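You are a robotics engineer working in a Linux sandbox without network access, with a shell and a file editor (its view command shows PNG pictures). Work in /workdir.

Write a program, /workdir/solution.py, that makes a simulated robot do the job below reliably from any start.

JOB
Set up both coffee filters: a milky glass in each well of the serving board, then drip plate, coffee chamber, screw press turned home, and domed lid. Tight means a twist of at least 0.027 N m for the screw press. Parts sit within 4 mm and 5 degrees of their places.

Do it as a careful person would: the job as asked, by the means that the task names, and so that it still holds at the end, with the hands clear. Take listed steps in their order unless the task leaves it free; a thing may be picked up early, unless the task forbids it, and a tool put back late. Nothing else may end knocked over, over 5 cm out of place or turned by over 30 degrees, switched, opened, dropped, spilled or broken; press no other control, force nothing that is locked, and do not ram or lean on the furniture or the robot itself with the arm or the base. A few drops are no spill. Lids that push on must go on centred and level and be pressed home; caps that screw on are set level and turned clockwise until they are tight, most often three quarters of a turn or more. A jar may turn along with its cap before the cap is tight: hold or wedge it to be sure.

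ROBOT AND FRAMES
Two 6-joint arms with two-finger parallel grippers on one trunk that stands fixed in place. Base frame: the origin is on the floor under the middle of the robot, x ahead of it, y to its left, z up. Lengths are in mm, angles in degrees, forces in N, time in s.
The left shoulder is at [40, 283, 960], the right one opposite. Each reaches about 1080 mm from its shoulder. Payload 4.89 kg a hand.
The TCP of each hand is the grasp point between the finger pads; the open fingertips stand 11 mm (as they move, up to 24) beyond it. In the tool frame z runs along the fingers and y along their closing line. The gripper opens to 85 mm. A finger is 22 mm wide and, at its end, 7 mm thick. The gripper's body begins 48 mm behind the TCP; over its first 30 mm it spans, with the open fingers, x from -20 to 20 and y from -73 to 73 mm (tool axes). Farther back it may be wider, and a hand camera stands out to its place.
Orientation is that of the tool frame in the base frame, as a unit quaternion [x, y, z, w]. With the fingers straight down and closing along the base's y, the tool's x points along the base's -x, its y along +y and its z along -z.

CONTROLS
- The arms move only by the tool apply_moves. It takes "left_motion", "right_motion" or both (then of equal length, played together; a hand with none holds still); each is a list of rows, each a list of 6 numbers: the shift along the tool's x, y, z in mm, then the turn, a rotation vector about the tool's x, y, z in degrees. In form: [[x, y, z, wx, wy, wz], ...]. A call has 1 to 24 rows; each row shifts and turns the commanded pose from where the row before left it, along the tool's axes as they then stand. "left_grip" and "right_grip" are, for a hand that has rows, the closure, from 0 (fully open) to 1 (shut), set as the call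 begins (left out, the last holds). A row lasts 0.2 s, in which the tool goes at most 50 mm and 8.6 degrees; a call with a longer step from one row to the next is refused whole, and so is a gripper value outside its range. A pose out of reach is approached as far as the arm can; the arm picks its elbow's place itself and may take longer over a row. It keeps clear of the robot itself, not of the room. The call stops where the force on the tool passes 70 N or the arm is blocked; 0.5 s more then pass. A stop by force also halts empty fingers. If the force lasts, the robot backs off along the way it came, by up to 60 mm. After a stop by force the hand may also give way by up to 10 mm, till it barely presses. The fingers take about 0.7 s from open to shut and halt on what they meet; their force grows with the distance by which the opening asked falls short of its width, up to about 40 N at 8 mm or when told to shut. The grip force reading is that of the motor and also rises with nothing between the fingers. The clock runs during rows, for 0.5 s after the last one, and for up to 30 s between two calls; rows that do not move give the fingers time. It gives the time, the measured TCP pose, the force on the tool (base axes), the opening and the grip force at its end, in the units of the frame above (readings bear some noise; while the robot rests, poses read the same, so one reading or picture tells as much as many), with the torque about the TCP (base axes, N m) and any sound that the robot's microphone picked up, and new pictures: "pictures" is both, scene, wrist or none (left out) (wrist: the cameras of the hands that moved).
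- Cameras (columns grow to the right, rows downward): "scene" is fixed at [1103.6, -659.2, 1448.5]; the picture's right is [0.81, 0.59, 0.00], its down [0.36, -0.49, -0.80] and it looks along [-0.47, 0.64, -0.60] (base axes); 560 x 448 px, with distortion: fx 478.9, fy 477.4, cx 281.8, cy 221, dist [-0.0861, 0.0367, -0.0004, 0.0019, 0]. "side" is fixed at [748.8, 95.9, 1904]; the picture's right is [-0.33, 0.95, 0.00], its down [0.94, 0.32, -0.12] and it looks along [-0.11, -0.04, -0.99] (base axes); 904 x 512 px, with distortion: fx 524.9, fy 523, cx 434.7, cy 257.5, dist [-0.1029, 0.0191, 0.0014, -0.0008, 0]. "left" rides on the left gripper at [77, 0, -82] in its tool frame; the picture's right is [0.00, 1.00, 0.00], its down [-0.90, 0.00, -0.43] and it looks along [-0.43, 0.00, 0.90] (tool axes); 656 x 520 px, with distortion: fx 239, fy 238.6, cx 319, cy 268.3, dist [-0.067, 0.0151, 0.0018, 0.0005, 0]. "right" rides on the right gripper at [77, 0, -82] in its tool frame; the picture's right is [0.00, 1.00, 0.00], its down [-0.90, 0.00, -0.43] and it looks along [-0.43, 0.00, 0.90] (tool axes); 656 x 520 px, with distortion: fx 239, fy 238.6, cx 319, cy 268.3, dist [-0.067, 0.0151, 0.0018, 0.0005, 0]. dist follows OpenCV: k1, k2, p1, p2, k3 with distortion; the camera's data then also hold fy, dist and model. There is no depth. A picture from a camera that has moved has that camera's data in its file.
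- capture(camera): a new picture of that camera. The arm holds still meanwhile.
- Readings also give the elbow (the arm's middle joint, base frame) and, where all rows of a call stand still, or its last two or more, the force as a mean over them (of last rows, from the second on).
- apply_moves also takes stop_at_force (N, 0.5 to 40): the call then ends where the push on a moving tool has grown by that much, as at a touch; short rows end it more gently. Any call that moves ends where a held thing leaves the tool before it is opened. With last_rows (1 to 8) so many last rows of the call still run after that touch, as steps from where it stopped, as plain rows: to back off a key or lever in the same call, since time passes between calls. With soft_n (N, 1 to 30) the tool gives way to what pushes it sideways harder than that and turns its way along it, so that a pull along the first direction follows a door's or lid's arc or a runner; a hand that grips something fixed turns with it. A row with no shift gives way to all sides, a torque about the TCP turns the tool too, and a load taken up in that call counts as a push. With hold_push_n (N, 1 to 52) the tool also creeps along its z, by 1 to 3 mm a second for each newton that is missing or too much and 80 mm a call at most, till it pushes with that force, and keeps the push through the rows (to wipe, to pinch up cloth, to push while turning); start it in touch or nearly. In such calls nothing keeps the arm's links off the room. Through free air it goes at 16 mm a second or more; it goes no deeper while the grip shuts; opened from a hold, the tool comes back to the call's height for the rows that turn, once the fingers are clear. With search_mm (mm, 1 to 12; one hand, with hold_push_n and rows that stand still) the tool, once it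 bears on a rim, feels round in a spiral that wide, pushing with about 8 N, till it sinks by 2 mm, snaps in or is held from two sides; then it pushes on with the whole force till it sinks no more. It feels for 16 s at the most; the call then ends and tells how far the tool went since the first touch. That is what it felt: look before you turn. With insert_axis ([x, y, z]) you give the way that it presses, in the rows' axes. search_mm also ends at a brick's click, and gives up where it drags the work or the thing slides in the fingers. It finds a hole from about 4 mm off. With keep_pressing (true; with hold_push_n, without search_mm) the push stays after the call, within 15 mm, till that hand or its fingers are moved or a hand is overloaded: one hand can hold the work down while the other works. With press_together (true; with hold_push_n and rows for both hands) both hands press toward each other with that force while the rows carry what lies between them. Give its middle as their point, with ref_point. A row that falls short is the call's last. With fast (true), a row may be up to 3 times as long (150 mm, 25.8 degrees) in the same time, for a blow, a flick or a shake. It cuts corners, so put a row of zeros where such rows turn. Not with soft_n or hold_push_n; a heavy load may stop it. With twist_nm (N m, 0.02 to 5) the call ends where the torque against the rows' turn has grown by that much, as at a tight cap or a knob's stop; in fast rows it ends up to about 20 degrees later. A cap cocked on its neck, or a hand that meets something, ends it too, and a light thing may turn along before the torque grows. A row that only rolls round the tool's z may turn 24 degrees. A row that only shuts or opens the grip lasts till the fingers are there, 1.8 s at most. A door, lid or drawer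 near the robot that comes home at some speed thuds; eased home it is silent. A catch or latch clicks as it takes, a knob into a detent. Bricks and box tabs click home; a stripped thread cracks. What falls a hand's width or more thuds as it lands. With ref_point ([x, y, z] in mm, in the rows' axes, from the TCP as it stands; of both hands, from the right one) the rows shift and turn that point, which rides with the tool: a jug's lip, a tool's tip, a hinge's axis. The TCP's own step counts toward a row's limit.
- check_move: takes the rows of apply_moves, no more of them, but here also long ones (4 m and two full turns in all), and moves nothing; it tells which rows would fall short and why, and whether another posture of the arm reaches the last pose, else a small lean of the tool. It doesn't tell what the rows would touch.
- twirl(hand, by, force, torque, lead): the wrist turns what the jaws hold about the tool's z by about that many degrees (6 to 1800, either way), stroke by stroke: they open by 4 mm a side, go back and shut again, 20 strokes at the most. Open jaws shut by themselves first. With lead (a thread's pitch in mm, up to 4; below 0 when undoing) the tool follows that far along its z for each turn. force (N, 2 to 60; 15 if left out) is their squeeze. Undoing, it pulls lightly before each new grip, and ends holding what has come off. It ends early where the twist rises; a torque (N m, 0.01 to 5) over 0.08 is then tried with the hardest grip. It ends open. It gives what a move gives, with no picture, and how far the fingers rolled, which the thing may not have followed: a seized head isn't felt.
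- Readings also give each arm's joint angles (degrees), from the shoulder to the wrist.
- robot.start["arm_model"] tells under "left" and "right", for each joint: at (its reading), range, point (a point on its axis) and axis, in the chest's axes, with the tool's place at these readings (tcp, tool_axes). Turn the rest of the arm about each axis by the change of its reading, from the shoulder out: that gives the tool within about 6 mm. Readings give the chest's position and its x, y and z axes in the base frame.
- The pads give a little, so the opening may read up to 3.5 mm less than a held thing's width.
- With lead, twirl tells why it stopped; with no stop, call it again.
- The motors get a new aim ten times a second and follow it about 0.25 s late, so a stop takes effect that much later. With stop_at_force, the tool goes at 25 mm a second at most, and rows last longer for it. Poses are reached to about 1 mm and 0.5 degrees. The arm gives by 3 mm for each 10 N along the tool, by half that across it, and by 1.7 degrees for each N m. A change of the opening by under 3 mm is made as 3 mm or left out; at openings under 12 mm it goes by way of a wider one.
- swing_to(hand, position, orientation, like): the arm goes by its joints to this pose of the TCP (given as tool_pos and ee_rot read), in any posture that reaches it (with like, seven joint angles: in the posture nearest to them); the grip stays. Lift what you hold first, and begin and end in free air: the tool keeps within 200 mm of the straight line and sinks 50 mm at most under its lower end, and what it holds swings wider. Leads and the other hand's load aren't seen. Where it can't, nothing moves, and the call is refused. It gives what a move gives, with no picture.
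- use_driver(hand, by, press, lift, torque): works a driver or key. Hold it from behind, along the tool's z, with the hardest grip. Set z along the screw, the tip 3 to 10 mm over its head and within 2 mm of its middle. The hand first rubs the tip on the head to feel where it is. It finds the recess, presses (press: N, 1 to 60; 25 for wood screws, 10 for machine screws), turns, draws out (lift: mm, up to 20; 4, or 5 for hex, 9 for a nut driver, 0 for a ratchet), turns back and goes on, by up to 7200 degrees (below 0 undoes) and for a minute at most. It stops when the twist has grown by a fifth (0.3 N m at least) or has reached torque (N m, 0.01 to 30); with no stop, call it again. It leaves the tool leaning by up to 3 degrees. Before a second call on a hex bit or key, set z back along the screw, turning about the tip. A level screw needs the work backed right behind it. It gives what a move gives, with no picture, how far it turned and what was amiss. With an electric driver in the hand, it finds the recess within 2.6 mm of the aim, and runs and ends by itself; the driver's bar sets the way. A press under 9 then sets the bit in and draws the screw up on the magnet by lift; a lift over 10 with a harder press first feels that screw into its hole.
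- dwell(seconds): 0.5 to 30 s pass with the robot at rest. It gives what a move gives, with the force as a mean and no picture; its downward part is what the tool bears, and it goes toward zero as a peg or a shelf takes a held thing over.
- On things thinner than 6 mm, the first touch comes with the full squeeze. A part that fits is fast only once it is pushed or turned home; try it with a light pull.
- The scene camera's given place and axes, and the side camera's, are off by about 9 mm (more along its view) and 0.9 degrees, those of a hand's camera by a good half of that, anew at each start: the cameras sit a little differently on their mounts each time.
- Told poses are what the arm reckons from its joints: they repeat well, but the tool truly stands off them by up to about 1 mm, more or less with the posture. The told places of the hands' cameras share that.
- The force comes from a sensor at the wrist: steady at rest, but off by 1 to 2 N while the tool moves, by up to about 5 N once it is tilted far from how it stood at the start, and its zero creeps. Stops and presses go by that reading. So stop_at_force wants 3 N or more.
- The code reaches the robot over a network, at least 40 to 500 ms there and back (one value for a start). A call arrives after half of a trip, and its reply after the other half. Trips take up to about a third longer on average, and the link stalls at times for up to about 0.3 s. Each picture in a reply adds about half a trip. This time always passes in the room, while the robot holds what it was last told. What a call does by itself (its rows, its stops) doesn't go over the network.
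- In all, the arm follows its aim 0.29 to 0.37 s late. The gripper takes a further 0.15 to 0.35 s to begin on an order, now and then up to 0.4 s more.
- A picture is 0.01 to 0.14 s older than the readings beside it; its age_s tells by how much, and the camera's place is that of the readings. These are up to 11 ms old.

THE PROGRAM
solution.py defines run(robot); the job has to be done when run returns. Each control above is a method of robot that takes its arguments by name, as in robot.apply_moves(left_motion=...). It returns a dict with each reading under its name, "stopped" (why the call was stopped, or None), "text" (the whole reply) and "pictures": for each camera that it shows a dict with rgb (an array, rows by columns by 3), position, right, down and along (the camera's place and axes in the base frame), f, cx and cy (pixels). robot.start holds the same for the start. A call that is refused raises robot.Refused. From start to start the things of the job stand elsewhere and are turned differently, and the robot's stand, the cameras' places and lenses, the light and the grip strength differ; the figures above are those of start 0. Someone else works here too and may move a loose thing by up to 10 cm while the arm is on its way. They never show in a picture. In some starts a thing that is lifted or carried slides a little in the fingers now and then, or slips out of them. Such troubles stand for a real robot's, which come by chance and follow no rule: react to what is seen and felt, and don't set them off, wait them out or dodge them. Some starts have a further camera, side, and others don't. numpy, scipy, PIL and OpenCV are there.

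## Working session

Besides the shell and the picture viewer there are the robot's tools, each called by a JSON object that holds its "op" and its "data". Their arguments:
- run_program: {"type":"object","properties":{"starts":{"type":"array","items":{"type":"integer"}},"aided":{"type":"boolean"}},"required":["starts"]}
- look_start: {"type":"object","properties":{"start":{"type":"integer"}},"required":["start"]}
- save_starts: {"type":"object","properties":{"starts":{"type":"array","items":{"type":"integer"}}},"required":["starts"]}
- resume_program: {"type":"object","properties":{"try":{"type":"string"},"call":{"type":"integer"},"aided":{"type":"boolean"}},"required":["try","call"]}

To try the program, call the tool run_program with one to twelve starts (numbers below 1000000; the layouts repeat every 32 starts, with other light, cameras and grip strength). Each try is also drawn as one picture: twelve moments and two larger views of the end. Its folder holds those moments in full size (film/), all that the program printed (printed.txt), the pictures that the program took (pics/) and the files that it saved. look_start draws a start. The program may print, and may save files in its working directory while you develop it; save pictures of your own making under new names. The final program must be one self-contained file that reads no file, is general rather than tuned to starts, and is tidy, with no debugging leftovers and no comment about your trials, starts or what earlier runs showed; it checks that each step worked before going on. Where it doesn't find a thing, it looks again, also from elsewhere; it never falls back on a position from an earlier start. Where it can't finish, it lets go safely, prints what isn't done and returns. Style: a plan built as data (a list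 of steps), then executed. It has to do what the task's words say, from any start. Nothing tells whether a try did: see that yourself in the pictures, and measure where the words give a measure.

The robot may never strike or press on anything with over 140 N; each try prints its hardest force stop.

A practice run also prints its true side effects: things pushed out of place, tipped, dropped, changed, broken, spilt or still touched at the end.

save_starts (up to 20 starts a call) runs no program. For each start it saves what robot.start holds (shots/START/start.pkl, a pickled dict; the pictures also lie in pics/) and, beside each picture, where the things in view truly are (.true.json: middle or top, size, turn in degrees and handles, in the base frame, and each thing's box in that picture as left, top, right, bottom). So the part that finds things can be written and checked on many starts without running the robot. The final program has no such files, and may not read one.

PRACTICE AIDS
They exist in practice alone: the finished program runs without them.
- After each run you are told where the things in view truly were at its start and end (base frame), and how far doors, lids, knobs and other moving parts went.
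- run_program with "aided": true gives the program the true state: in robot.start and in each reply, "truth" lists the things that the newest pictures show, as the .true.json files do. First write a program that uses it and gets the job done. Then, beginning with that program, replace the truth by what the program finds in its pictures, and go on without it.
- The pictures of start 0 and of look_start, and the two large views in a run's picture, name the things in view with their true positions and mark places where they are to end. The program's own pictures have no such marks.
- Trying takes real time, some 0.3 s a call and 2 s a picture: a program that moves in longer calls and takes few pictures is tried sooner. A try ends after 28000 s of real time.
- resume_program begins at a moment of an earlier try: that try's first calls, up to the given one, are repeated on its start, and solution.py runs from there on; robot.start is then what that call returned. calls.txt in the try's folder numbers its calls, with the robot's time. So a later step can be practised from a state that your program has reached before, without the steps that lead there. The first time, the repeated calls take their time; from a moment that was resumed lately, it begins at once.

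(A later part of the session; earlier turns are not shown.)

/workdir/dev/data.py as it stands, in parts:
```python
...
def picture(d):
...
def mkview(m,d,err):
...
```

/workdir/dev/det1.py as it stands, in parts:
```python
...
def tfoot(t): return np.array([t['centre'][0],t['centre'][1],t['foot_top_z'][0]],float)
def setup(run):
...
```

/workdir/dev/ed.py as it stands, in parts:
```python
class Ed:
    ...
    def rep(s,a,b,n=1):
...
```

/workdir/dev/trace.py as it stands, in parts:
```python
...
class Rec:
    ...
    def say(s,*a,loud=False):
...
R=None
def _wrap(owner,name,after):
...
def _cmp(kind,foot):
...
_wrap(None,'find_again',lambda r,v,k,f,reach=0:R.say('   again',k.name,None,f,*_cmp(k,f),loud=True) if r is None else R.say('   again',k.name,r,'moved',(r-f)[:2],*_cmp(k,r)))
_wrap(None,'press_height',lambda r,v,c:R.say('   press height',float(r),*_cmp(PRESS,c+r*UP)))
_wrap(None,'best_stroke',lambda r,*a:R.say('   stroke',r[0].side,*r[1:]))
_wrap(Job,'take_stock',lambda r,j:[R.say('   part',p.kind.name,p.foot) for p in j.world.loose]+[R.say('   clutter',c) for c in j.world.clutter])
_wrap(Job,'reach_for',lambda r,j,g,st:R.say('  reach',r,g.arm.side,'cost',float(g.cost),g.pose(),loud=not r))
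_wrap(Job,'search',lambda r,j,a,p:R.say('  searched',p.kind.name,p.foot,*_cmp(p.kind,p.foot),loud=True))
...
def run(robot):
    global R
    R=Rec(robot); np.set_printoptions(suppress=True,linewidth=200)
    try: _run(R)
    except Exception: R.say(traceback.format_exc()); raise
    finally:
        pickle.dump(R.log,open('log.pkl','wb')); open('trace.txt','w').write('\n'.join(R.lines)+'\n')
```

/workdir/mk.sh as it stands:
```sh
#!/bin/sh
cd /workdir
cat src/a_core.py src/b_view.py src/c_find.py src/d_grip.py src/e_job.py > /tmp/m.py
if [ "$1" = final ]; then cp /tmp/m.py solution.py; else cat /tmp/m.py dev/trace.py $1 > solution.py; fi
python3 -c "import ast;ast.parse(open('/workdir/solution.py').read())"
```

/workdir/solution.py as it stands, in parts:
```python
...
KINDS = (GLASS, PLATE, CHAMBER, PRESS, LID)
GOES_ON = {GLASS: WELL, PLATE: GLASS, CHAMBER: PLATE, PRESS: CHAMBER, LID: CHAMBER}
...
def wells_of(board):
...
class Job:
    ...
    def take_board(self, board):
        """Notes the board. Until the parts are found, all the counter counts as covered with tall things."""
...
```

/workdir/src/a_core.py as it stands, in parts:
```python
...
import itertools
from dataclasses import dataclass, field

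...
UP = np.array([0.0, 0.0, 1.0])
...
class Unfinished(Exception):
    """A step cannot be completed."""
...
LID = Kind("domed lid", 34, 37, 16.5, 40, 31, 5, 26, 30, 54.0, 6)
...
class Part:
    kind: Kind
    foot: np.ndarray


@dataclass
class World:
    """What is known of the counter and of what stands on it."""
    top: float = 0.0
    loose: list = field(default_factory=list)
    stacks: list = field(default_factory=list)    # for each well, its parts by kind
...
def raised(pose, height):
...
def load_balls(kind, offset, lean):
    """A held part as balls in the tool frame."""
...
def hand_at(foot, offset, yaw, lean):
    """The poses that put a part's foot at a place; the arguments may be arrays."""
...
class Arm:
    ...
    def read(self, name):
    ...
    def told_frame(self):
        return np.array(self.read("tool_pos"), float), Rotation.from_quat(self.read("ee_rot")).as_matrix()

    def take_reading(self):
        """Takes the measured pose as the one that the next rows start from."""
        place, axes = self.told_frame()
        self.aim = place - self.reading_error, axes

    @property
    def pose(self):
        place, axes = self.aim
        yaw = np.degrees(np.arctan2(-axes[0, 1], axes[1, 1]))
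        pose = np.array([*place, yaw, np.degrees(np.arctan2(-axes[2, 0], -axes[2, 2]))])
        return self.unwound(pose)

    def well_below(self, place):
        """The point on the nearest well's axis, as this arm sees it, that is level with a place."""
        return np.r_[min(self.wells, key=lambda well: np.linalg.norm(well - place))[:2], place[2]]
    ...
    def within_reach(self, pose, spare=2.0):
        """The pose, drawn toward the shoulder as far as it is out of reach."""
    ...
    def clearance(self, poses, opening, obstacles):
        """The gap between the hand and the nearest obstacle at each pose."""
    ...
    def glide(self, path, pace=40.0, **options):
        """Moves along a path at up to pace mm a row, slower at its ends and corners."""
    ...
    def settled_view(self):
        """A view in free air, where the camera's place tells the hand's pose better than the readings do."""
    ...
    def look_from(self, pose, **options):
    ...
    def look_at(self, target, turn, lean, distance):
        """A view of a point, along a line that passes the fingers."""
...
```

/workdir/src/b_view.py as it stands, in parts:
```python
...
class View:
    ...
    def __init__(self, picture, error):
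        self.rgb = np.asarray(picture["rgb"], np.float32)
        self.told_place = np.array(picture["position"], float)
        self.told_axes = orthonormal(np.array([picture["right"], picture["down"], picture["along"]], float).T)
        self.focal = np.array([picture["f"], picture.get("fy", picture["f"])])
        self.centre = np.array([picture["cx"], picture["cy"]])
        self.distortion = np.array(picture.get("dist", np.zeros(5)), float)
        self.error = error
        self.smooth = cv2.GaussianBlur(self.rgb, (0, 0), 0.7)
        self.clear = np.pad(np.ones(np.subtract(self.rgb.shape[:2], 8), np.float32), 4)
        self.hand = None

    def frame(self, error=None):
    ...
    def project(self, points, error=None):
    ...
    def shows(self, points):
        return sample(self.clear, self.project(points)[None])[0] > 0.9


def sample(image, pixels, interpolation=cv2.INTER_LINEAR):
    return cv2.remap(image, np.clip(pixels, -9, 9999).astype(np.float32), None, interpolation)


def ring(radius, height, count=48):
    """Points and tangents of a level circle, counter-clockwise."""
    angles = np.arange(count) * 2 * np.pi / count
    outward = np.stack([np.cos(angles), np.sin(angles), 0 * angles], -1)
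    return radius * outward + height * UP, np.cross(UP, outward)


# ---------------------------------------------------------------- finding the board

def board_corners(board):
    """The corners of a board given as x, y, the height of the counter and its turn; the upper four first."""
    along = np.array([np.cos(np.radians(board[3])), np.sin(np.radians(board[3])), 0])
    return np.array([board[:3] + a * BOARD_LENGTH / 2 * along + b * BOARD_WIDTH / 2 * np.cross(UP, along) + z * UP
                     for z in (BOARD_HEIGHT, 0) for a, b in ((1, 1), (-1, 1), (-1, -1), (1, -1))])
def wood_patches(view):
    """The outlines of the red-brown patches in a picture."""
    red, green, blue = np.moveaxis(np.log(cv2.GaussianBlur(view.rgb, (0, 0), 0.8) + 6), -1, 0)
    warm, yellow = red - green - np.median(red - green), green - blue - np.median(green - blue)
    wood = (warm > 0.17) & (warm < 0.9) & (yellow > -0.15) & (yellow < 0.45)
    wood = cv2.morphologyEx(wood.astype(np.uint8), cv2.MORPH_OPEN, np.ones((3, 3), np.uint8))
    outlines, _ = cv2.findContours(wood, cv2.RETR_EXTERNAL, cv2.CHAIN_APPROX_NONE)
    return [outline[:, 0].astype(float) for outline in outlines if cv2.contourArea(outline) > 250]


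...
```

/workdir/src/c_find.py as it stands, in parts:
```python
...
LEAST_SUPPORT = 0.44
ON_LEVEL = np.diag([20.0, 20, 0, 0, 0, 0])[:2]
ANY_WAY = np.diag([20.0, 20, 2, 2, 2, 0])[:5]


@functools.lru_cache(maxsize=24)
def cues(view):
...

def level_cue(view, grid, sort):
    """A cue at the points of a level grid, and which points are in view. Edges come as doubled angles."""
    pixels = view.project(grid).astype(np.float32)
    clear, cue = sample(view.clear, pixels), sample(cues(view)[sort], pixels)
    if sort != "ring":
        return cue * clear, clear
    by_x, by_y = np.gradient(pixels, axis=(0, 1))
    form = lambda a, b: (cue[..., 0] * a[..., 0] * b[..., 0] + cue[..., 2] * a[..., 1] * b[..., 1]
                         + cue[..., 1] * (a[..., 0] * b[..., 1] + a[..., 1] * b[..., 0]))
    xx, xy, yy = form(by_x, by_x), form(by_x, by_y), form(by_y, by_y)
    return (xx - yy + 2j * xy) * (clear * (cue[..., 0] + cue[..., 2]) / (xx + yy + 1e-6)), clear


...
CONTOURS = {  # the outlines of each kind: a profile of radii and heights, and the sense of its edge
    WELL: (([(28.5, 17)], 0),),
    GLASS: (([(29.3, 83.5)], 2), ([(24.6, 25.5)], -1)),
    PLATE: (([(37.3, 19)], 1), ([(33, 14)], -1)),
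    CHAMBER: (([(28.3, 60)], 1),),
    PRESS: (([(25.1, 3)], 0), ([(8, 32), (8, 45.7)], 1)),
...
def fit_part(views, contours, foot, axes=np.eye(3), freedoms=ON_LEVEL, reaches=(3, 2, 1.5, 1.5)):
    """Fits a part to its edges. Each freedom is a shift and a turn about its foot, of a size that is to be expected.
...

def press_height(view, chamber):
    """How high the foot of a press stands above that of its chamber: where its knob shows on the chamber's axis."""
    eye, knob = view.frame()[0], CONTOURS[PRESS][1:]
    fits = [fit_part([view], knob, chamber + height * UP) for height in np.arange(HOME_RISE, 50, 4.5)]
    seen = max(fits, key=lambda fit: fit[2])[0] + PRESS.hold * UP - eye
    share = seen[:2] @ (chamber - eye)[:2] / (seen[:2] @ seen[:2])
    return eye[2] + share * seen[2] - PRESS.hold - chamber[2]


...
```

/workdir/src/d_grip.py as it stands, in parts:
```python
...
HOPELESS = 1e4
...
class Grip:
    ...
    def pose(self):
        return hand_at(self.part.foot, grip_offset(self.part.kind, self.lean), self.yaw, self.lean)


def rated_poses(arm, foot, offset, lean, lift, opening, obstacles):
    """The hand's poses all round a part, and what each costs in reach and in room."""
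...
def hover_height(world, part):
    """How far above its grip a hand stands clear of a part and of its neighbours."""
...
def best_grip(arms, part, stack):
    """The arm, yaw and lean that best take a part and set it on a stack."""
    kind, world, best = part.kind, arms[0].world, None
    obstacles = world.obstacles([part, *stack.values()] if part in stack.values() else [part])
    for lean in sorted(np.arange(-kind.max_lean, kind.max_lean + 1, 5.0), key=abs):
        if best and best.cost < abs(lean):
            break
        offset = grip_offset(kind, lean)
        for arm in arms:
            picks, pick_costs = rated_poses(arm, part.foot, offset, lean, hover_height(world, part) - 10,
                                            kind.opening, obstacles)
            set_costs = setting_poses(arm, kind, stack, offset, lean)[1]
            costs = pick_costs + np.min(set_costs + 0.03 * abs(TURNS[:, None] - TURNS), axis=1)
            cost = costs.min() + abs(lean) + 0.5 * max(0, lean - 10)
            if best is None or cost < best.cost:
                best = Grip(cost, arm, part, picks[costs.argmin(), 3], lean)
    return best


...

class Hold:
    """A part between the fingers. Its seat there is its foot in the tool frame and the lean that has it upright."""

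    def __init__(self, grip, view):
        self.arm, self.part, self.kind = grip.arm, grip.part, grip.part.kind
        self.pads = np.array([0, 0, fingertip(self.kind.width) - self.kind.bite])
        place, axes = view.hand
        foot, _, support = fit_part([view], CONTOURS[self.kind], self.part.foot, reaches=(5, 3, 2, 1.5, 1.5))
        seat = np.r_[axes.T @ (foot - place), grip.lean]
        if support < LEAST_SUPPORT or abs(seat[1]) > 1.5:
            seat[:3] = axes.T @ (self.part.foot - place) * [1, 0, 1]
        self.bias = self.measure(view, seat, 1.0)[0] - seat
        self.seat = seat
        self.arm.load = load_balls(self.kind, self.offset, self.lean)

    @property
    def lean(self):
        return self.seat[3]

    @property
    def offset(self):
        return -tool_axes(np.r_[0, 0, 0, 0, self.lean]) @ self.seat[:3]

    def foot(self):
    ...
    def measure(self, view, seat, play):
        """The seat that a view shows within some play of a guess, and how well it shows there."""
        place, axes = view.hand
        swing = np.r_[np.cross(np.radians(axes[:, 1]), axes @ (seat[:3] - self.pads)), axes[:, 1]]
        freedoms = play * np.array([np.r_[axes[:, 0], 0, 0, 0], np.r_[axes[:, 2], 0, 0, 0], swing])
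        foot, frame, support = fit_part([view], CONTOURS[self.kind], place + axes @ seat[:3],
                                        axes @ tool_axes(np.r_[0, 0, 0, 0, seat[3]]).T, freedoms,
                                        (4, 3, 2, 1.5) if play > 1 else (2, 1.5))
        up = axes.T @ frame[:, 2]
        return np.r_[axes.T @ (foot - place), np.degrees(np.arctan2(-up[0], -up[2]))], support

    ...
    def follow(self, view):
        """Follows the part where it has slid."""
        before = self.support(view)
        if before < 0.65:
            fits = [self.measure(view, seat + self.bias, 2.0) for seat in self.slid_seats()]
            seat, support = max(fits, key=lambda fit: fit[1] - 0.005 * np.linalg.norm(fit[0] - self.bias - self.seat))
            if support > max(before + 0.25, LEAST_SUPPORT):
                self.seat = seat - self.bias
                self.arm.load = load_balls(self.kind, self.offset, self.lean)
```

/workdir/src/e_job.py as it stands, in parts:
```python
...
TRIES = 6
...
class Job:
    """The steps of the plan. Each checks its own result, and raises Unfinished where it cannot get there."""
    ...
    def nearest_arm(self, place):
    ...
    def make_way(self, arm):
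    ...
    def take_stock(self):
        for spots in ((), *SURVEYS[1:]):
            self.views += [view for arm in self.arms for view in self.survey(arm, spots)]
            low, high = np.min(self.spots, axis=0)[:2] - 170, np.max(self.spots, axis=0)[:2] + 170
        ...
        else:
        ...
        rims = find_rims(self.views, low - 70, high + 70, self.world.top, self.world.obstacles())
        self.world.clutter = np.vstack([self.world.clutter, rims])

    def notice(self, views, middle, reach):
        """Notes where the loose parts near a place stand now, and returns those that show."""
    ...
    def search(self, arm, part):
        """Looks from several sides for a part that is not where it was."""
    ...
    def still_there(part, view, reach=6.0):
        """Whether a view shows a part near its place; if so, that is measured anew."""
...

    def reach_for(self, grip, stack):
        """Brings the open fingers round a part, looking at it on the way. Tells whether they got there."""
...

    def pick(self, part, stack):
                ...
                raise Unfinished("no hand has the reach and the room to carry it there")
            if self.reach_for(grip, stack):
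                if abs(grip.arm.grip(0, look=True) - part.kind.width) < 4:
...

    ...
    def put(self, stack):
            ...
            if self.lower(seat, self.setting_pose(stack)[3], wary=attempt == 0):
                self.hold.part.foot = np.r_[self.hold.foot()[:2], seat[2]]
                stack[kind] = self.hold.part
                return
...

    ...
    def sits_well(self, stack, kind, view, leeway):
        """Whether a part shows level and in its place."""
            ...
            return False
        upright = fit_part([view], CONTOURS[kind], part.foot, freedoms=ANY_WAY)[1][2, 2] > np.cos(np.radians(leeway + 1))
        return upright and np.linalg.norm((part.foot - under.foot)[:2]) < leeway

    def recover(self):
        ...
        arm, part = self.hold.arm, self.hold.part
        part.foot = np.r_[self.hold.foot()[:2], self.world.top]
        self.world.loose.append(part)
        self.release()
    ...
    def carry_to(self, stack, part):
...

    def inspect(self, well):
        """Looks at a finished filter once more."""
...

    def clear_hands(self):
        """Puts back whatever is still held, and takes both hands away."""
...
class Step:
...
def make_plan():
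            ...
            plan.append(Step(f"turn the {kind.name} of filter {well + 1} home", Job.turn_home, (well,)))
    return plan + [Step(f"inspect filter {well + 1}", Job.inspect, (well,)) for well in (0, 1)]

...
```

View /workdir/v/a.png

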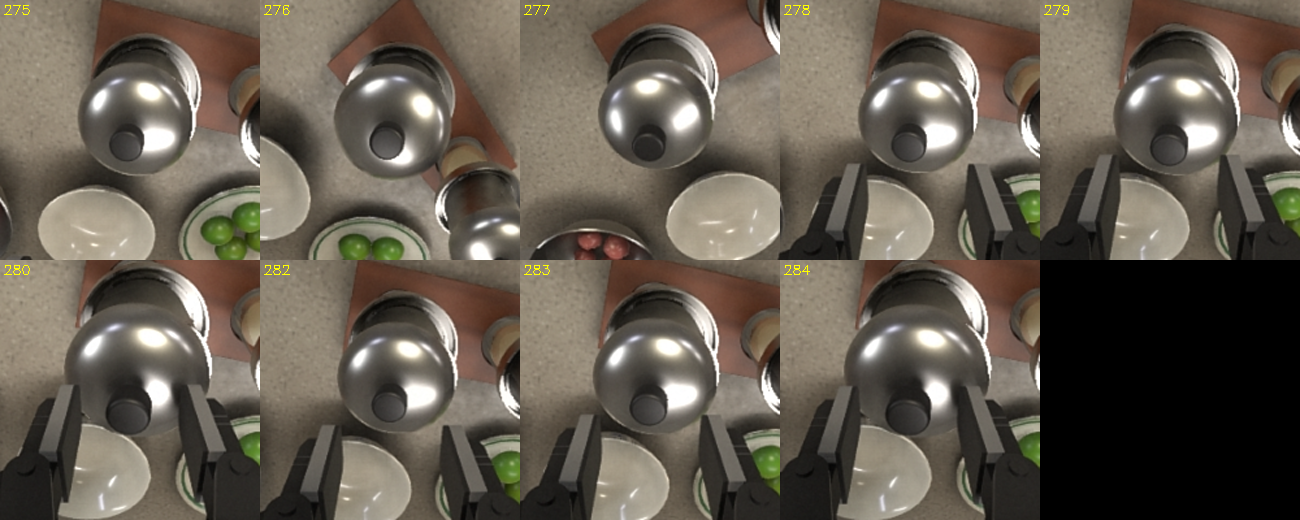

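```bash
cd /workdir; cat > /tmp/e1.py <<'E'
import sys; sys.path[:0]=['dev']
from ed import Ed
with Ed('a_core.py') as e:
    e.rep('''    kind: Kind
    foot: np.ndarray

''','''    kind: Kind
    foot: np.ndarray
    up: np.ndarray = field(default_factory=UP.copy)

    def upright_foot(self):
        """The foot that it would have if it were set upright about the place of its grip."""
        return self.foot + self.kind.hold * (self.up - UP)

''')
with Ed('b_view.py') as e:
    e.rep('''self.rgb = np.asarray(picture["rgb"], np.float32)''','''self.rgb = np.asarray(picture["rgb"])''')
    e.rep('''cv2.GaussianBlur(self.rgb, (0, 0), 0.7)''','''cv2.GaussianBlur(self.rgb.astype(np.float32), (0, 0), 0.7)''')
    e.rep('''cv2.GaussianBlur(view.rgb, (0, 0), 0.8)''','''cv2.GaussianBlur(view.rgb.astype(np.float32), (0, 0), 0.8)''')
    e.rep('''        return sample(self.clear, self.project(points)[None])[0] > 0.9
''','''        return sample(self.clear, self.project(points)[None])[0] > 0.9

    @functools.cached_property
    def cues(self):
        """Per pixel: the direction and clarity of edges, and how milky, dark or black it is."""
        across, down = (cv2.Sobel(self.smooth, cv2.CV_32F, *order, scale=1 / 8) for order in ((1, 0), (0, 1)))
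        tensor = np.stack([np.mean(a * b, -1) for a, b in ((across, across), (across, down), (down, down))], -1)
        tensor = cv2.GaussianBlur(tensor, (0, 0), 0.9)
        energy = tensor[..., 0] + tensor[..., 2]
        usual = np.median(self.smooth[self.clear > 0.9], axis=0)
        red, green, blue = np.moveaxis(np.log((self.smooth + 4) / (usual + 4)), -1, 0)
        creamy = ramp(green - blue, 0.11, 0.1) * ramp(-abs(red - green), -0.12, 0.1) * ramp(green, -0.5, 0.3)
        return {"ring": tensor / (energy + 3 * np.median(energy) + 1)[..., None],
                "milk": np.maximum(creamy, ramp(green, 0.25, 0.25)),
                "dark": ramp(-green, 0.4, 0.5), "black": ramp(-green, 0.9, 0.6)}


def ramp(value, middle, width):
    return np.clip(0.5 + (value - middle) / width, 0, 1)
''')
with Ed('c_find.py') as e:
    e.between('@functools.lru_cache','def level_cue','')
    e.rep('cues(view)[sort]','view.cues[sort]')
    e.rep('''ANY_WAY = np.diag([20.0, 20, 2, 2, 2, 0])[:5]
''','''NEARLY_LEVEL = np.diag([20.0, 20, 2, 2, 2, 0])[:5]
ASKEW = np.diag([20.0, 20, 5, 8, 8, 0])[:5]
''')
    e.rep('''def press_height(''','''def find_askew(view, part):
    """The foot and the axis of a part that may stand askew near its place, or None if it does not show there."""
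    axes = Rotation.from_rotvec(np.cross(UP, part.up)).as_matrix()
    fits = [fit_part([view], CONTOURS[part.kind], part.foot + shift, axes, ASKEW, (8, 5, 3, 2, 1.5))
            for shift in (0, *ring(6, 2, 6)[0])]
    foot, axes, support = max(fits, key=lambda fit: fit[2])
    return (foot, axes[:, 2]) if support > 0.65 else None


def press_height(''')
with Ed('d_grip.py') as e:
    e.rep('hand_at(self.part.foot, grip_offset','hand_at(self.part.upright_foot(), grip_offset')
    e.rep('''rated_poses(arm, part.foot, offset, lean, hover_height(world, part) - 10,
                                            kind.opening, obstacles)''','''rated_poses(arm, part.upright_foot(), offset, lean, hover_height(world, part) - 10,
                                            kind.opening, obstacles)''')
    e.between('''        place, axes = view.hand
        foot, _, support = fit_part([view], CONTOURS[self.kind], self.part.foot, reaches''','''    @property
    def lean''','''        place, axes = view.hand
        seat = np.r_[axes.T @ (self.part.foot - place) * [1, 0, 1], grip.lean]
        self.bias = np.zeros(4)
        if np.allclose(self.part.up, UP):
            foot, _, support = fit_part([view], CONTOURS[self.kind], self.part.foot, reaches=(5, 3, 2, 1.5, 1.5))
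            if support > LEAST_SUPPORT and abs(axes[:, 1] @ (foot - place)) < 1.5:
                seat[:3] = axes.T @ (foot - place)
            self.bias = self.measure(view, seat, 1.0)[0] - seat
        else:
            seat = self.measure(view, np.r_[seat[:3], righting_lean(axes.T @ self.part.up)], 2.0)[0]
        self.sit(seat)

    def sit(self, seat):
        self.seat = seat
        self.arm.load = load_balls(self.kind, self.offset, self.lean)

''')
    e.rep('''        up = axes.T @ frame[:, 2]
        return np.r_[axes.T @ (foot - place), np.degrees(np.arctan2(-up[0], -up[2]))], support''','''        return np.r_[axes.T @ (foot - place), righting_lean(axes.T @ frame[:, 2])], support''')
    e.rep('''                self.seat = seat - self.bias
                self.arm.load = load_balls(self.kind, self.offset, self.lean)''','''                self.sit(seat - self.bias)''')
    e.rep('''class Hold:''','''def righting_lean(up):
    """The lean at which a direction in the tool frame points up."""
    return np.degrees(np.arctan2(-up[0], -up[2]))


class Hold:''')
with Ed('e_job.py') as e:
    e.rep('''        self.world.clutter = np.vstack([self.world.clutter, rims])
''','''        self.world.clutter = np.vstack([self.world.clutter, rims])
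        self.views.clear()
''')
    e.between('''    def reach_for(''','''            if self.reach_for''','''    def locate(self, part, view, reach=6.0):
        """The same for a part that is to be taken: off the counter it may stand askew."""
        askew = find_askew(view, part) if part.foot[2] > self.world.top + 3 else None
        if askew:
            part.foot, part.up = askew
        return bool(askew) or self.still_there(part, view, reach)

    def reach_for(self, grip, stack, wary):
        """Brings the open fingers round a part, looking at it on the way. Tells whether they got there.

        The fingers hide much of it at last, so only a wary hand turns back when it does not show between them.
        """
        arm, part, kind = self.make_way(grip.arm), grip.part, grip.part.kind
        hover, planned = hover_height(self.world, part), grip.pose()
        view = arm.look_from(raised(planned, hover), opening=kind.opening)
        seen = self.notice([view], part.foot, 150) if part.foot[2] < self.world.top + 3 else []
        if not self.locate(part, view, 11) and part not in seen:
            self.search(arm, part)
            return False
        obstacles = self.world.obstacles([part, *stack.values()] if part in stack.values() else [part])
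        if np.linalg.norm(grip.pose() - planned) > 6 or arm.clearance(grip.pose()[None], kind.opening, obstacles) < 1:
            return False
        arm.glide([raised(grip.pose(), kind.height - kind.floor + 14)], look=True)
        if self.locate(part, arm.settled_view()):
            pose, between = grip.pose(), replace(part)
            if not arm.glide([raised(pose, kind.height - kind.floor + 10), pose], 5, stop_at_force=4, look=True):
                if (self.locate(between, arm.view()) or not wary) and np.linalg.norm(between.foot - part.foot) < 3:
                    return True
        arm.glide([arm.within_reach(raised(arm.pose, grip.pose()[2] + hover - arm.pose[2]))], 20)
        return False

    def pick(self, part, stack):
        for attempt in range(TRIES):
            grip = best_grip(self.arms, part, stack)
            if grip.cost >= HOPELESS:
                raise Unfinished("no hand has the reach and the room to carry it there")
''')
    e.rep('if self.reach_for(grip, stack):','if self.reach_for(grip, stack, wary=attempt % 2 == 0):')
    e.rep('''                self.hold.part.foot = np.r_[self.hold.foot()[:2], seat[2]]
''','''                self.hold.part.foot, self.hold.part.up = np.r_[self.hold.foot()[:2], seat[2]], UP
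''')
    e.rep('''        part.foot = np.r_[self.hold.foot()[:2], self.world.top]
''','''        part.foot, part.up = np.r_[self.hold.foot()[:2], self.world.top], UP
''')
    e.rep('''        upright = fit_part([view], CONTOURS[kind], part.foot, freedoms=ANY_WAY)[1][2, 2] > np.cos(np.radians(leeway + 1))
        return upright and np.linalg.norm((part.foot - under.foot)[:2]) < leeway''','''        axes = fit_part([view], CONTOURS[kind], part.foot, freedoms=NEARLY_LEVEL)[1]
        return axes[2, 2] > np.cos(np.radians(leeway + 1)) and np.linalg.norm((part.foot - under.foot)[:2]) < leeway''')
    e.between('''    def inspect(''','''    def clear_hands''','''    def lid_sits(self, stack):
        lid = stack[LID]
        arm = self.make_way(self.nearest_arm(lid.foot))
        return any(self.sits_well(stack, LID, arm.look_at(lid.foot, turn, 10, 190), 4)
                   and np.linalg.norm(lid.foot - arm.well_below(lid.foot)) < 4 for turn in (0, 40, -40))

    def inspect(self):
        """Looks at the finished filters once more, and sets again a lid that has shifted."""
        for _ in range(3):
            amiss = [stack for stack in self.world.stacks if not self.lid_sits(stack)]
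            if not amiss:
                return
            for stack in amiss:
                self.carry_to(stack, stack[LID])
        raise Unfinished("a lid does not stay in its place")

''')
    e.rep('''plan + [Step(f"inspect filter {well + 1}", Job.inspect, (well,)) for well in (0, 1)]''','''plan + [Step("inspect both filters", Job.inspect)]''')
with Ed('a_core.py') as e:
    e.rep('from dataclasses import dataclass, field','from dataclasses import dataclass, field, replace')
s=open('dev/trace.py').read()
s=s.replace('ANY_WAY','NEARLY_LEVEL').replace("lambda r,j,g,st:R.say('  reach'","lambda r,j,g,st,wary:R.say('  reach'")
s=s.replace("_wrap(None,'press_height'","_wrap(None,'find_askew',lambda r,v,p:R.say('   askew',p.kind.name,*((r[0],r[1]*57.3,*_cmp(p.kind,r[0])) if r else (None,)),loud=True))\n_wrap(None,'press_height'")
s=s.replace("        pickle.dump(R.log","        import resource; R.say('max rss MB',resource.getrusage(0).ru_maxrss//1024,'cpu',_time.process_time())\n        pickle.dump(R.log")
open('dev/trace.py','w').write(s)
E
python3 /tmp/e1.py && ./mk.sh && cat > /tmp/q4.py <<'E'
import sys; sys.path[:0]=['/workdir/dev']
from det1 import *
L,P,errs,b=setup('016_start7')
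part=m.Part(m.LID,np.array([808.5,-122.9,948.4]))
for p in P:
    if 275<=p['n']<=284 and p['cam']=='right':
        v=mkview(m,p,errs['right']); t=time.time(); r=m.find_askew(v,part); print(p['n'],r,time.time()-t)
        if r: part.foot,part.up=r
# upright parts on stacks: the free fit's error
for p in P:
    if p['tag'].endswith('release/withdraw') and p['kind']:
        v=mkview(m,p,errs[p['cam']]); k=p['kind']
        t=min([t for t in p['truth'] if t['name']==k.name],key=lambda t:np.linalg.norm(np.array(t['centre'])-v.hand[0]))
        r=m.find_askew(v,m.Part(k,tfoot(t)+[2,-2,0])); print(k.name,r and (m.Part(k,*r).upright_foot()-tfoot(t),r[1][:2]*57.3))
E
python3 /tmp/q4.py
```

```text
275 (array([ 808.4 , -122.52,  952.16]), array([-0.01, -0.12,  0.99])) 0.11281299591064453
276 (array([ 808.27, -121.65,  951.63]), array([-0.  , -0.14,  0.99])) 0.12064051628112793
277 (array([ 807.9 , -122.19,  951.77]), array([-0.  , -0.13,  0.99])) 0.1203610897064209
278 (array([ 808.14, -122.27,  951.91]), array([-0.01, -0.12,  0.99])) 0.12417936325073242
279 (array([ 808.22, -122.23,  951.93]), array([-0.01, -0.11,  0.99])) 0.12776947021484375
280 (array([ 808.14, -122.09,  951.21]), array([ 0.01, -0.12,  0.99])) 0.1191706657409668
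282 (array([ 808.19, -122.25,  952.02]), array([-0.01, -0.12,  0.99])) 0.11693739891052246
283 (array([ 808.46, -122.25,  951.68]), array([-0.  , -0.12,  0.99])) 0.12436676025390625
284 (array([ 808.32, -122.29,  951.37]), array([ 0.01, -0.12,  0.99])) 0.11506080627441406
milky glass (array([ 0.7 ,  0.53, -0.48]), array([-0.23,  0.25]))
milky glass (array([ 0.22, -1.33, -1.2 ]), array([-0.3 ,  0.31]))
drip plate (array([ 1.41,  0.15, -0.85]), array([-0.04,  0.32]))
drip plate (array([-0.02, -1.22, -0.86]), array([-0.2,  0.4]))
coffee chamber (array([ 1.29,  0.59, -1.08]), array([-0.09, -0.31]))
coffee chamber (array([ 0.37, -1.83, -1.19]), array([-0.1 , -0.17]))
screw press None
screw press None
domed lid (array([ 1.21, -0.17,  0.13]), array([-1.  ,  0.28]))
domed lid (array([ 0.26, -1.57, -0.91]), array([0.29, 0.09]))
```

```bash
cd /workdir; cat > /tmp/q5.py <<'E'
import sys; sys.path[:0]=['/workdir/dev']
from det1 import *
L,P,errs,b=setup('016_start7')
open('/tmp/x7.py','w').write('''
def _fake(job):
    job.take_board(np.array(%r)); job.world.clutter=np.zeros((0,4)); job.high_up=1126
    errs=%r
    for arm in job.arms: arm.camera_error[:]=errs[arm.side]; arm.wells=wells_of(job.board)
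    for st in job.world.stacks:
        for k in KINDS: st[k]=Part(k,st[GOES_ON[k]].foot+k.rise*UP)
_mp=_make_plan
_make_plan=lambda:[Step('fake',_fake),_mp()[-1]]
'''%(b.tolist(),{k:v.tolist() for k,v in errs.items()}))
E
python3 /tmp/q5.py; ./mk.sh /tmp/x7.py; tail -9 solution.py | cut -c1-200
```

```text
def _fake(job):
    job.take_board(np.array([806.3949468936408, -60.236118248661896, 799.4737270862918, 89.94052629782354])); job.world.clutter=np.zeros((0,4)); job.high_up=1126
    errs={'left': [-1.2580735947477173, -8.591804973786376, 0.0472422753682123, 0.026181434061883047, 0.14868777665555988, 0.1781735383023231], 'right': [-1.9393793968422954, -0.10680853699112948, 1.7
    for arm in job.arms: arm.camera_error[:]=errs[arm.side]; arm.wells=wells_of(job.board)
    for st in job.world.stacks:
        for k in KINDS: st[k]=Part(k,st[GOES_ON[k]].foot+k.rise*UP)
_mp=_make_plan
_make_plan=lambda:[Step('fake',_fake),_mp()[-1]]
```

{"op": "resume_program", "data": {"try": "016_start7", "call": 273, "aided": true}}

```text
start 7: the program ran to its end; ended at 754 s after 21 calls; force stops 0; side effects: none; picture: runs/018_start7/film.png
truly, at the start (base frame, mm): milky glass middle [804.0, 128.0, 842.0], turned 165.0 degrees; drip plate middle [850.0, 297.0, 809.0], turned -66.0 degrees; coffee chamber middle [722.0, 322.0, 830.0], turned 11.0 degrees; domed lid middle [692.0, 176.0, 818.0], turned -179.0 degrees; milky glass middle [827.0, -230.0, 842.0], turned 84.0 degrees; drip plate middle [816.0, -346.0, 809.0], turned -98.0 degrees; coffee chamber middle [695.0, -387.0, 830.0], turned -141.0 degrees; domed lid middle [678.0, -187.0, 818.0], turned 7.0 degrees; screw press middle [710.0, 39.0, 823.0], turned -104.0 degrees; screw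 press middle [668.0, -59.0, 823.0], turned -126.0 degrees; serving board middle [805.0, -60.0, 809.0], turned -90.0 degrees
truly, at the end (base frame, mm): milky glass middle [805.0, -2.0, 850.0], turned 155.0 degrees; drip plate middle [804.0, -2.0, 896.0], turned -114.0 degrees; coffee chamber middle [805.0, -2.0, 925.0], turned -26.0 degrees; domed lid middle [806.0, -2.0, 968.0], turned 170.0 degrees; milky glass middle [805.0, -118.0, 850.0], turned 91.0 degrees; drip plate middle [805.0, -117.0, 896.0], turned -175.0 degrees; coffee chamber middle [805.0, -118.0, 925.0], turned 144.0 degrees; domed lid middle [805.0, -118.0, 968.0], turned -6.0 degrees; screw press middle [805.0, -2.0, 940.0], turned -120.0 degrees; screw press middle [805.0, -118.0, 940.0], turned 147.0 degrees
  3   713s    again domed lid None [ 806.3 -118.2  948.5] err [-0.7  6.8 -4. ] tilt 7
  3   713s   sits domed lid False off [0. 0.] tilt 0.47 true [ 807.  -125.   952.5] 7
  4   716s    again domed lid None [ 806.3 -118.2  948.5] err [-0.7  6.8 -4. ] tilt 7
  4   716s   sits domed lid False off [0. 0.] tilt 1.04 true [ 807.  -125.   952.5] 7
  5   720s   sits domed lid False off [ 2.2 -4.6] tilt 1.48 true [ 807.  -125.   952.5] 7
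  7   725s    askew domed lid [ 808.2 -122.3  952. ] [-0.6 -6.7 56.9] err [ 1.2  2.7 -0.5] tilt 7
  8   726s    askew domed lid [ 808.4 -122.   951.9] [-0.3 -6.7 56.9] err [ 1.4  3.  -0.6] tilt 7
  9   729s    askew domed lid [ 808.2 -122.   950.8] [ 0.8 -6.8 56.9] err [ 1.2  3.  -1.7] tilt 7
Both filters are set up.
```

```bash
cd /workdir; ./mk.sh
```

```text
(no output)
```

{"op": "run_program", "data": {"starts": [5,4,8,9,11,12], "aided": true}}

```text
start 5: the program ran to its end; ended at 681 s after 274 calls; force stops 0; side effects: none; picture: runs/019_start5/film.png
truly, at the start (base frame, mm): milky glass middle [846.0, -149.0, 842.0], turned -87.0 degrees; drip plate middle [983.0, -100.0, 809.0], turned -131.0 degrees; coffee chamber middle [970.0, 16.0, 830.0], turned 62.0 degrees; domed lid middle [874.0, 22.0, 818.0], turned 176.0 degrees; milky glass middle [524.0, -101.0, 842.0], turned -156.0 degrees; drip plate middle [407.0, -144.0, 809.0], turned -51.0 degrees; coffee chamber middle [379.0, -26.0, 830.0], turned -22.0 degrees; domed lid middle [564.0, 46.0, 818.0], turned -22.0 degrees; screw press middle [762.0, -4.0, 823.0], turned 67.0 degrees; screw press middle [679.0, 43.0, 823.0], turned -98.0 degrees; mixing bowl middle [620.0, -300.0, 827.0], turned -180.0 degrees; pork piece middle [467.0, -299.0, 825.0], turned 90.0 degrees; pork bowl middle [440.0, -300.0, 833.0], turned -180.0 degrees; pork piece middle [440.0, -272.0, 824.0], turned -180.0 degrees; pork piece middle [440.0, -328.0, 824.0], turned 0.0 degrees; pork piece middle [412.0, -300.0, 824.0], turned -90.0 degrees
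truly, at the end (base frame, mm): milky glass middle [749.0, -104.0, 850.0], turned -84.0 degrees; drip plate middle [748.0, -105.0, 896.0], turned -180.0 degrees; coffee chamber middle [749.0, -105.0, 925.0], turned 26.0 degrees; domed lid middle [749.0, -104.0, 968.0], turned 166.0 degrees; milky glass middle [634.0, -103.0, 850.0], turned -152.0 degrees; drip plate middle [634.0, -103.0, 896.0], turned -129.0 degrees; coffee chamber middle [633.0, -104.0, 925.0], turned -94.0 degrees; domed lid middle [633.0, -104.0, 968.0], turned -30.0 degrees; screw press middle [749.0, -105.0, 940.0], turned 27.0 degrees; screw press middle [633.0, -104.0, 940.0], turned 171.0 degrees; pork piece middle [440.0, -328.0, 824.0], turned 0.0 degrees; pork bowl middle [440.0, -300.0, 833.0], turned -180.0 degrees; pork piece middle [412.0, -300.0, 824.0], turned -90.0 degrees; pork piece middle [467.0, -299.0, 825.0], turned 90.0 degrees; pork piece middle [440.0, -272.0, 824.0], turned -180.0 degrees; mixing bowl middle [620.0, -300.0, 827.0], turned -180.0 degrees
truly, parts that move: utensil drawer slides from 0 (shut) to 315 (open) mm: 0 at the start, 0 to 0 on the way, 0 at the end
 36   146s    support milky glass 0.50 true [-0.2 -0.2 -0.7] 0
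 58   202s    again drip plate None [983.2 -98.2 799.6] err [0.2 1.8 0.1] tilt 0
 59   204s   reach False right cost 33.40 [982.7 -98.4 821.2  26.3  25. ]
 62   212s    again drip plate None [982.8 -98.5 799.6] err [-0.2  1.5  0.1] tilt 0
177   470s    SLID [ 1.4 -0.   0.3  2.4] 0.81
178   472s    support screw press 0.64 true [ 0.8 -1.  -0.2] 3
Both filters are set up.

start 4: the program ran to its end; ended at 756 s after 283 calls; force stops 0; side effects: none; picture: runs/019_start4/film.png
truly, at the start (base frame, mm): milky glass middle [877.0, 173.0, 842.0], turned -33.0 degrees; drip plate middle [845.0, 307.0, 809.0], turned -122.0 degrees; coffee chamber middle [733.0, 327.0, 830.0], turned 116.0 degrees; domed lid middle [694.0, 200.0, 818.0], turned 59.0 degrees; milky glass middle [858.0, -190.0, 842.0], turned 91.0 degrees; drip plate middle [897.0, -298.0, 809.0], turned -29.0 degrees; coffee chamber middle [739.0, -318.0, 830.0], turned -106.0 degrees; domed lid middle [768.0, -183.0, 818.0], turned 10.0 degrees; screw press middle [731.0, 96.0, 823.0], turned 9.0 degrees; screw press middle [716.0, -4.0, 823.0], turned 131.0 degrees; serving board middle [855.0, -10.0, 809.0], turned -90.0 degrees
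truly, at the end (base frame, mm): milky glass middle [854.0, 48.0, 850.0], turned -43.0 degrees; drip plate middle [856.0, 48.0, 896.0], turned 62.0 degrees; coffee chamber middle [855.0, 48.0, 925.0], turned -76.0 degrees; domed lid middle [856.0, 48.0, 968.0], turned 51.0 degrees; milky glass middle [854.0, -68.0, 850.0], turned 98.0 degrees; drip plate middle [855.0, -67.0, 896.0], turned -151.0 degrees; coffee chamber middle [856.0, -68.0, 925.0], turned 132.0 degrees; domed lid middle [856.0, -68.0, 968.0], turned 17.0 degrees; screw press middle [855.0, 48.0, 940.0], turned -164.0 degrees; screw press middle [856.0, -68.0, 940.0], turned 1.0 degrees
truly, parts that move: utensil drawer slides from 0 (shut) to 315 (open) mm: 0 at the start, 0 to 0 on the way, 0 at the end; spoon drawer slides from 0 (shut) to 315 (open) mm: 0 at the start, 0 to 0 on the way, 0 at the end
 23   117s    again milky glass None [ 858.4 -189.2  799.3] err [ 0.4  0.8 -0.2] tilt 0
 24   120s   reach False right cost 0.00 [ 858.4 -189.2  876.1    6.8    0. ]
101   329s    support screw press 0.26 true [ 0.9 -0.6  6.5] 1
101   329s    SLID [ 1.5 -0.   4.9 -0.9] 0.71
102   332s    support screw press 0.80 true [ 0.9 -0.2  6.2] 1
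Both filters are set up.

start 8: the program ran to its end; ended at 621 s after 265 calls; force stops 0; side effects: none; picture: runs/019_start8/film.png
truly, at the start (base frame, mm): milky glass middle [794.0, 102.0, 842.0], turned -11.0 degrees; drip plate middle [827.0, 259.0, 809.0], turned -85.0 degrees; coffee chamber middle [725.0, 315.0, 830.0], turned -163.0 degrees; domed lid middle [699.0, 65.0, 818.0], turned -165.0 degrees; milky glass middle [886.0, -285.0, 842.0], turned -77.0 degrees; drip plate middle [890.0, -397.0, 809.0], turned 122.0 degrees; coffee chamber middle [704.0, -294.0, 830.0], turned 1.0 degrees; domed lid middle [793.0, -278.0, 818.0], turned -99.0 degrees; screw press middle [747.0, -56.0, 823.0], turned -131.0 degrees; screw press middle [732.0, -186.0, 823.0], turned -44.0 degrees
truly, at the end (base frame, mm): milky glass middle [855.0, -52.0, 850.0], turned -24.0 degrees; drip plate middle [854.0, -51.0, 896.0], turned -155.0 degrees; coffee chamber middle [855.0, -51.0, 925.0], turned 123.0 degrees; domed lid middle [854.0, -52.0, 968.0], turned -177.0 degrees; milky glass middle [856.0, -168.0, 850.0], turned -69.0 degrees; drip plate middle [856.0, -168.0, 896.0], turned 110.0 degrees; coffee chamber middle [856.0, -168.0, 925.0], turned -6.0 degrees; domed lid middle [854.0, -168.0, 968.0], turned -94.0 degrees; screw press middle [855.0, -51.0, 940.0], turned -180.0 degrees; screw press middle [856.0, -168.0, 940.0], turned -58.0 degrees
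truly, parts that move: utensil drawer slides from 0 (shut) to 315 (open) mm: 0 at the start, 0 to 0 on the way, 0 at the end; spoon drawer slides from 0 (shut) to 315 (open) mm: 0 at the start, 0 to 0 on the way, 0 at the end
Both filters are set up.

start 9: the program ran to its end; ended at 180 s after 48 calls; force stops 0; side effects: none; picture: runs/019_start9/film.png
truly, at the start (base frame, mm): milky glass middle [837.0, 209.0, 842.0], turned -175.0 degrees; drip plate middle [780.0, 431.0, 809.0], turned -151.0 degrees; coffee chamber middle [728.0, 297.0, 830.0], turned 131.0 degrees; domed lid middle [697.0, 183.0, 818.0], turned 158.0 degrees; milky glass middle [808.0, -152.0, 842.0], turned -96.0 degrees; drip plate middle [786.0, -267.0, 809.0], turned -101.0 degrees; coffee chamber middle [621.0, -269.0, 830.0], turned 99.0 degrees; domed lid middle [705.0, -158.0, 818.0], turned 98.0 degrees; screw press middle [681.0, 83.0, 823.0], turned -153.0 degrees; screw press middle [674.0, -59.0, 823.0], turned -169.0 degrees; serving board middle [805.0, 40.0, 809.0], turned -90.0 degrees
truly, at the end (base frame, mm): milky glass middle [897.0, 61.0, 828.0], turned -140.0 degrees; drip plate middle [780.0, 431.0, 809.0], turned -151.0 degrees; coffee chamber middle [728.0, 297.0, 830.0], turned 131.0 degrees; domed lid middle [697.0, 183.0, 818.0], turned 158.0 degrees; milky glass middle [806.0, -19.0, 850.0], turned -86.0 degrees; drip plate middle [786.0, -267.0, 809.0], turned -101.0 degrees; coffee chamber middle [621.0, -269.0, 830.0], turned 99.0 degrees; domed lid middle [705.0, -158.0, 818.0], turned 98.0 degrees; screw press middle [681.0, 83.0, 823.0], turned -153.0 degrees; screw press middle [674.0, -59.0, 823.0], turned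 -169.0 degrees
truly, parts that move: utensil drawer slides from 0 (shut) to 315 (open) mm: 0 at the start, 0 to 0 on the way, 0 at the end; spoon drawer slides from 0 (shut) to 315 (open) mm: 0 at the start, 0 to 0 on the way, 0 at the end
 36   142s !! set_part/carry_to/put/sight_seat/look_from stopped in row 9 (left hand): the held thing left the tool; the commanded pose is now the measured one []
Could not set the milky glass of filter 2: the milky glass is not to be found standing upright.
Not done: set the milky glass of filter 2; set the drip plate of filter 1; set the drip plate of filter 2; set the coffee chamber of filter 1; set the coffee chamber of filter 2; set the screw press of filter 1; turn the screw press of filter 1 home; set the screw press of filter 2; turn the screw press of filter 2 home; set the domed lid of filter 1; set the domed lid of filter 2; inspect both filters.

start 11: the program ran to its end; ended at 682 s after 293 calls; force stops 0; side effects: none; picture: runs/019_start11/film.png
truly, at the start (base frame, mm): milky glass middle [779.0, 120.0, 842.0], turned -163.0 degrees; drip plate middle [699.0, 234.0, 809.0], turned 60.0 degrees; coffee chamber middle [718.0, 353.0, 830.0], turned -7.0 degrees; domed lid middle [669.0, 113.0, 818.0], turned 40.0 degrees; milky glass middle [831.0, -250.0, 842.0], turned 134.0 degrees; drip plate middle [772.0, -374.0, 809.0], turned -120.0 degrees; coffee chamber middle [663.0, -359.0, 830.0], turned -76.0 degrees; domed lid middle [686.0, -232.0, 818.0], turned -105.0 degrees; screw press middle [668.0, -28.0, 823.0], turned 149.0 degrees; screw press middle [703.0, -114.0, 823.0], turned 37.0 degrees; serving board middle [805.0, -60.0, 809.0], turned -90.0 degrees; utensil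 drawer middle [803.0, -80.0, 689.0], slid to 0.0 (shut 0.0, open 315.0)
truly, at the end (base frame, mm): milky glass middle [806.0, -1.0, 850.0], turned -171.0 degrees; drip plate middle [807.0, 0.0, 896.0], turned 8.0 degrees; coffee chamber middle [807.0, 0.0, 925.0], turned -54.0 degrees; domed lid middle [807.0, 1.0, 968.0], turned 35.0 degrees; milky glass middle [805.0, -118.0, 850.0], turned 144.0 degrees; drip plate middle [806.0, -118.0, 896.0], turned -137.0 degrees; coffee chamber middle [805.0, -118.0, 925.0], turned -93.0 degrees; domed lid middle [805.0, -118.0, 968.0], turned -97.0 degrees; screw press middle [805.0, -118.0, 940.0], turned 122.0 degrees; screw press middle [807.0, 0.0, 940.0], turned -1.0 degrees
truly, parts that move: utensil drawer slides from 0 (shut) to 315 (open) mm: 0 at the start, 0 to 0 on the way, 0 at the end; spoon drawer slides from 0 (shut) to 315 (open) mm: 0 at the start, 0 to 0 on the way, 0 at the end
 46   164s    again drip plate None [ 771.1 -373.3  800. ] err [-82.9 -10.3   0.5] tilt 0
 47   166s   reach False right cost 0.00 [ 771.1 -373.3  818.7   -7.1    0. ]
 48   167s   MOVED drip plate [ 771.1 -373.3  800. ] [ 853.3 -362.3  800. ] err [-0.7  0.7  0.5] tilt 0
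 48   167s   reach False right cost 0.00 [ 853.4 -362.3  818.7   -7.1    0. ]
Both filters are set up.

start 12: the program ran to its end; ended at 656 s after 268 calls; force stops 0; side effects: none; picture: runs/019_start12/film.png
truly, at the start (base frame, mm): milky glass middle [830.0, 98.0, 842.0], turned -83.0 degrees; drip plate middle [828.0, 247.0, 809.0], turned -87.0 degrees; coffee chamber middle [752.0, 398.0, 830.0], turned -90.0 degrees; domed lid middle [710.0, 241.0, 818.0], turned -78.0 degrees; milky glass middle [790.0, -253.0, 842.0], turned -5.0 degrees; drip plate middle [843.0, -372.0, 809.0], turned -81.0 degrees; coffee chamber middle [686.0, -365.0, 830.0], turned -50.0 degrees; domed lid middle [668.0, -202.0, 818.0], turned -151.0 degrees; screw press middle [699.0, 85.0, 823.0], turned -121.0 degrees; screw press middle [691.0, -1.0, 823.0], turned 87.0 degrees; serving board middle [805.0, -60.0, 809.0], turned -90.0 degrees
truly, at the end (base frame, mm): milky glass middle [806.0, -2.0, 850.0], turned -76.0 degrees; drip plate middle [804.0, -2.0, 896.0], turned -107.0 degrees; coffee chamber middle [805.0, -2.0, 925.0], turned -107.0 degrees; domed lid middle [805.0, -1.0, 968.0], turned -79.0 degrees; milky glass middle [806.0, -118.0, 850.0], turned 3.0 degrees; drip plate middle [805.0, -119.0, 896.0], turned -174.0 degrees; coffee chamber middle [805.0, -118.0, 925.0], turned -142.0 degrees; domed lid middle [806.0, -118.0, 968.0], turned -147.0 degrees; screw press middle [805.0, -2.0, 940.0], turned -140.0 degrees; screw press middle [805.0, -118.0, 940.0], turned -20.0 degrees
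truly, parts that move: utensil drawer slides from 0 (shut) to 315 (open) mm: 0 at the start, 0 to 0 on the way, 0 at the end; spoon drawer slides from 0 (shut) to 315 (open) mm: 0 at the start, 0 to 0 on the way, 0 at the end
Both filters are set up.
```

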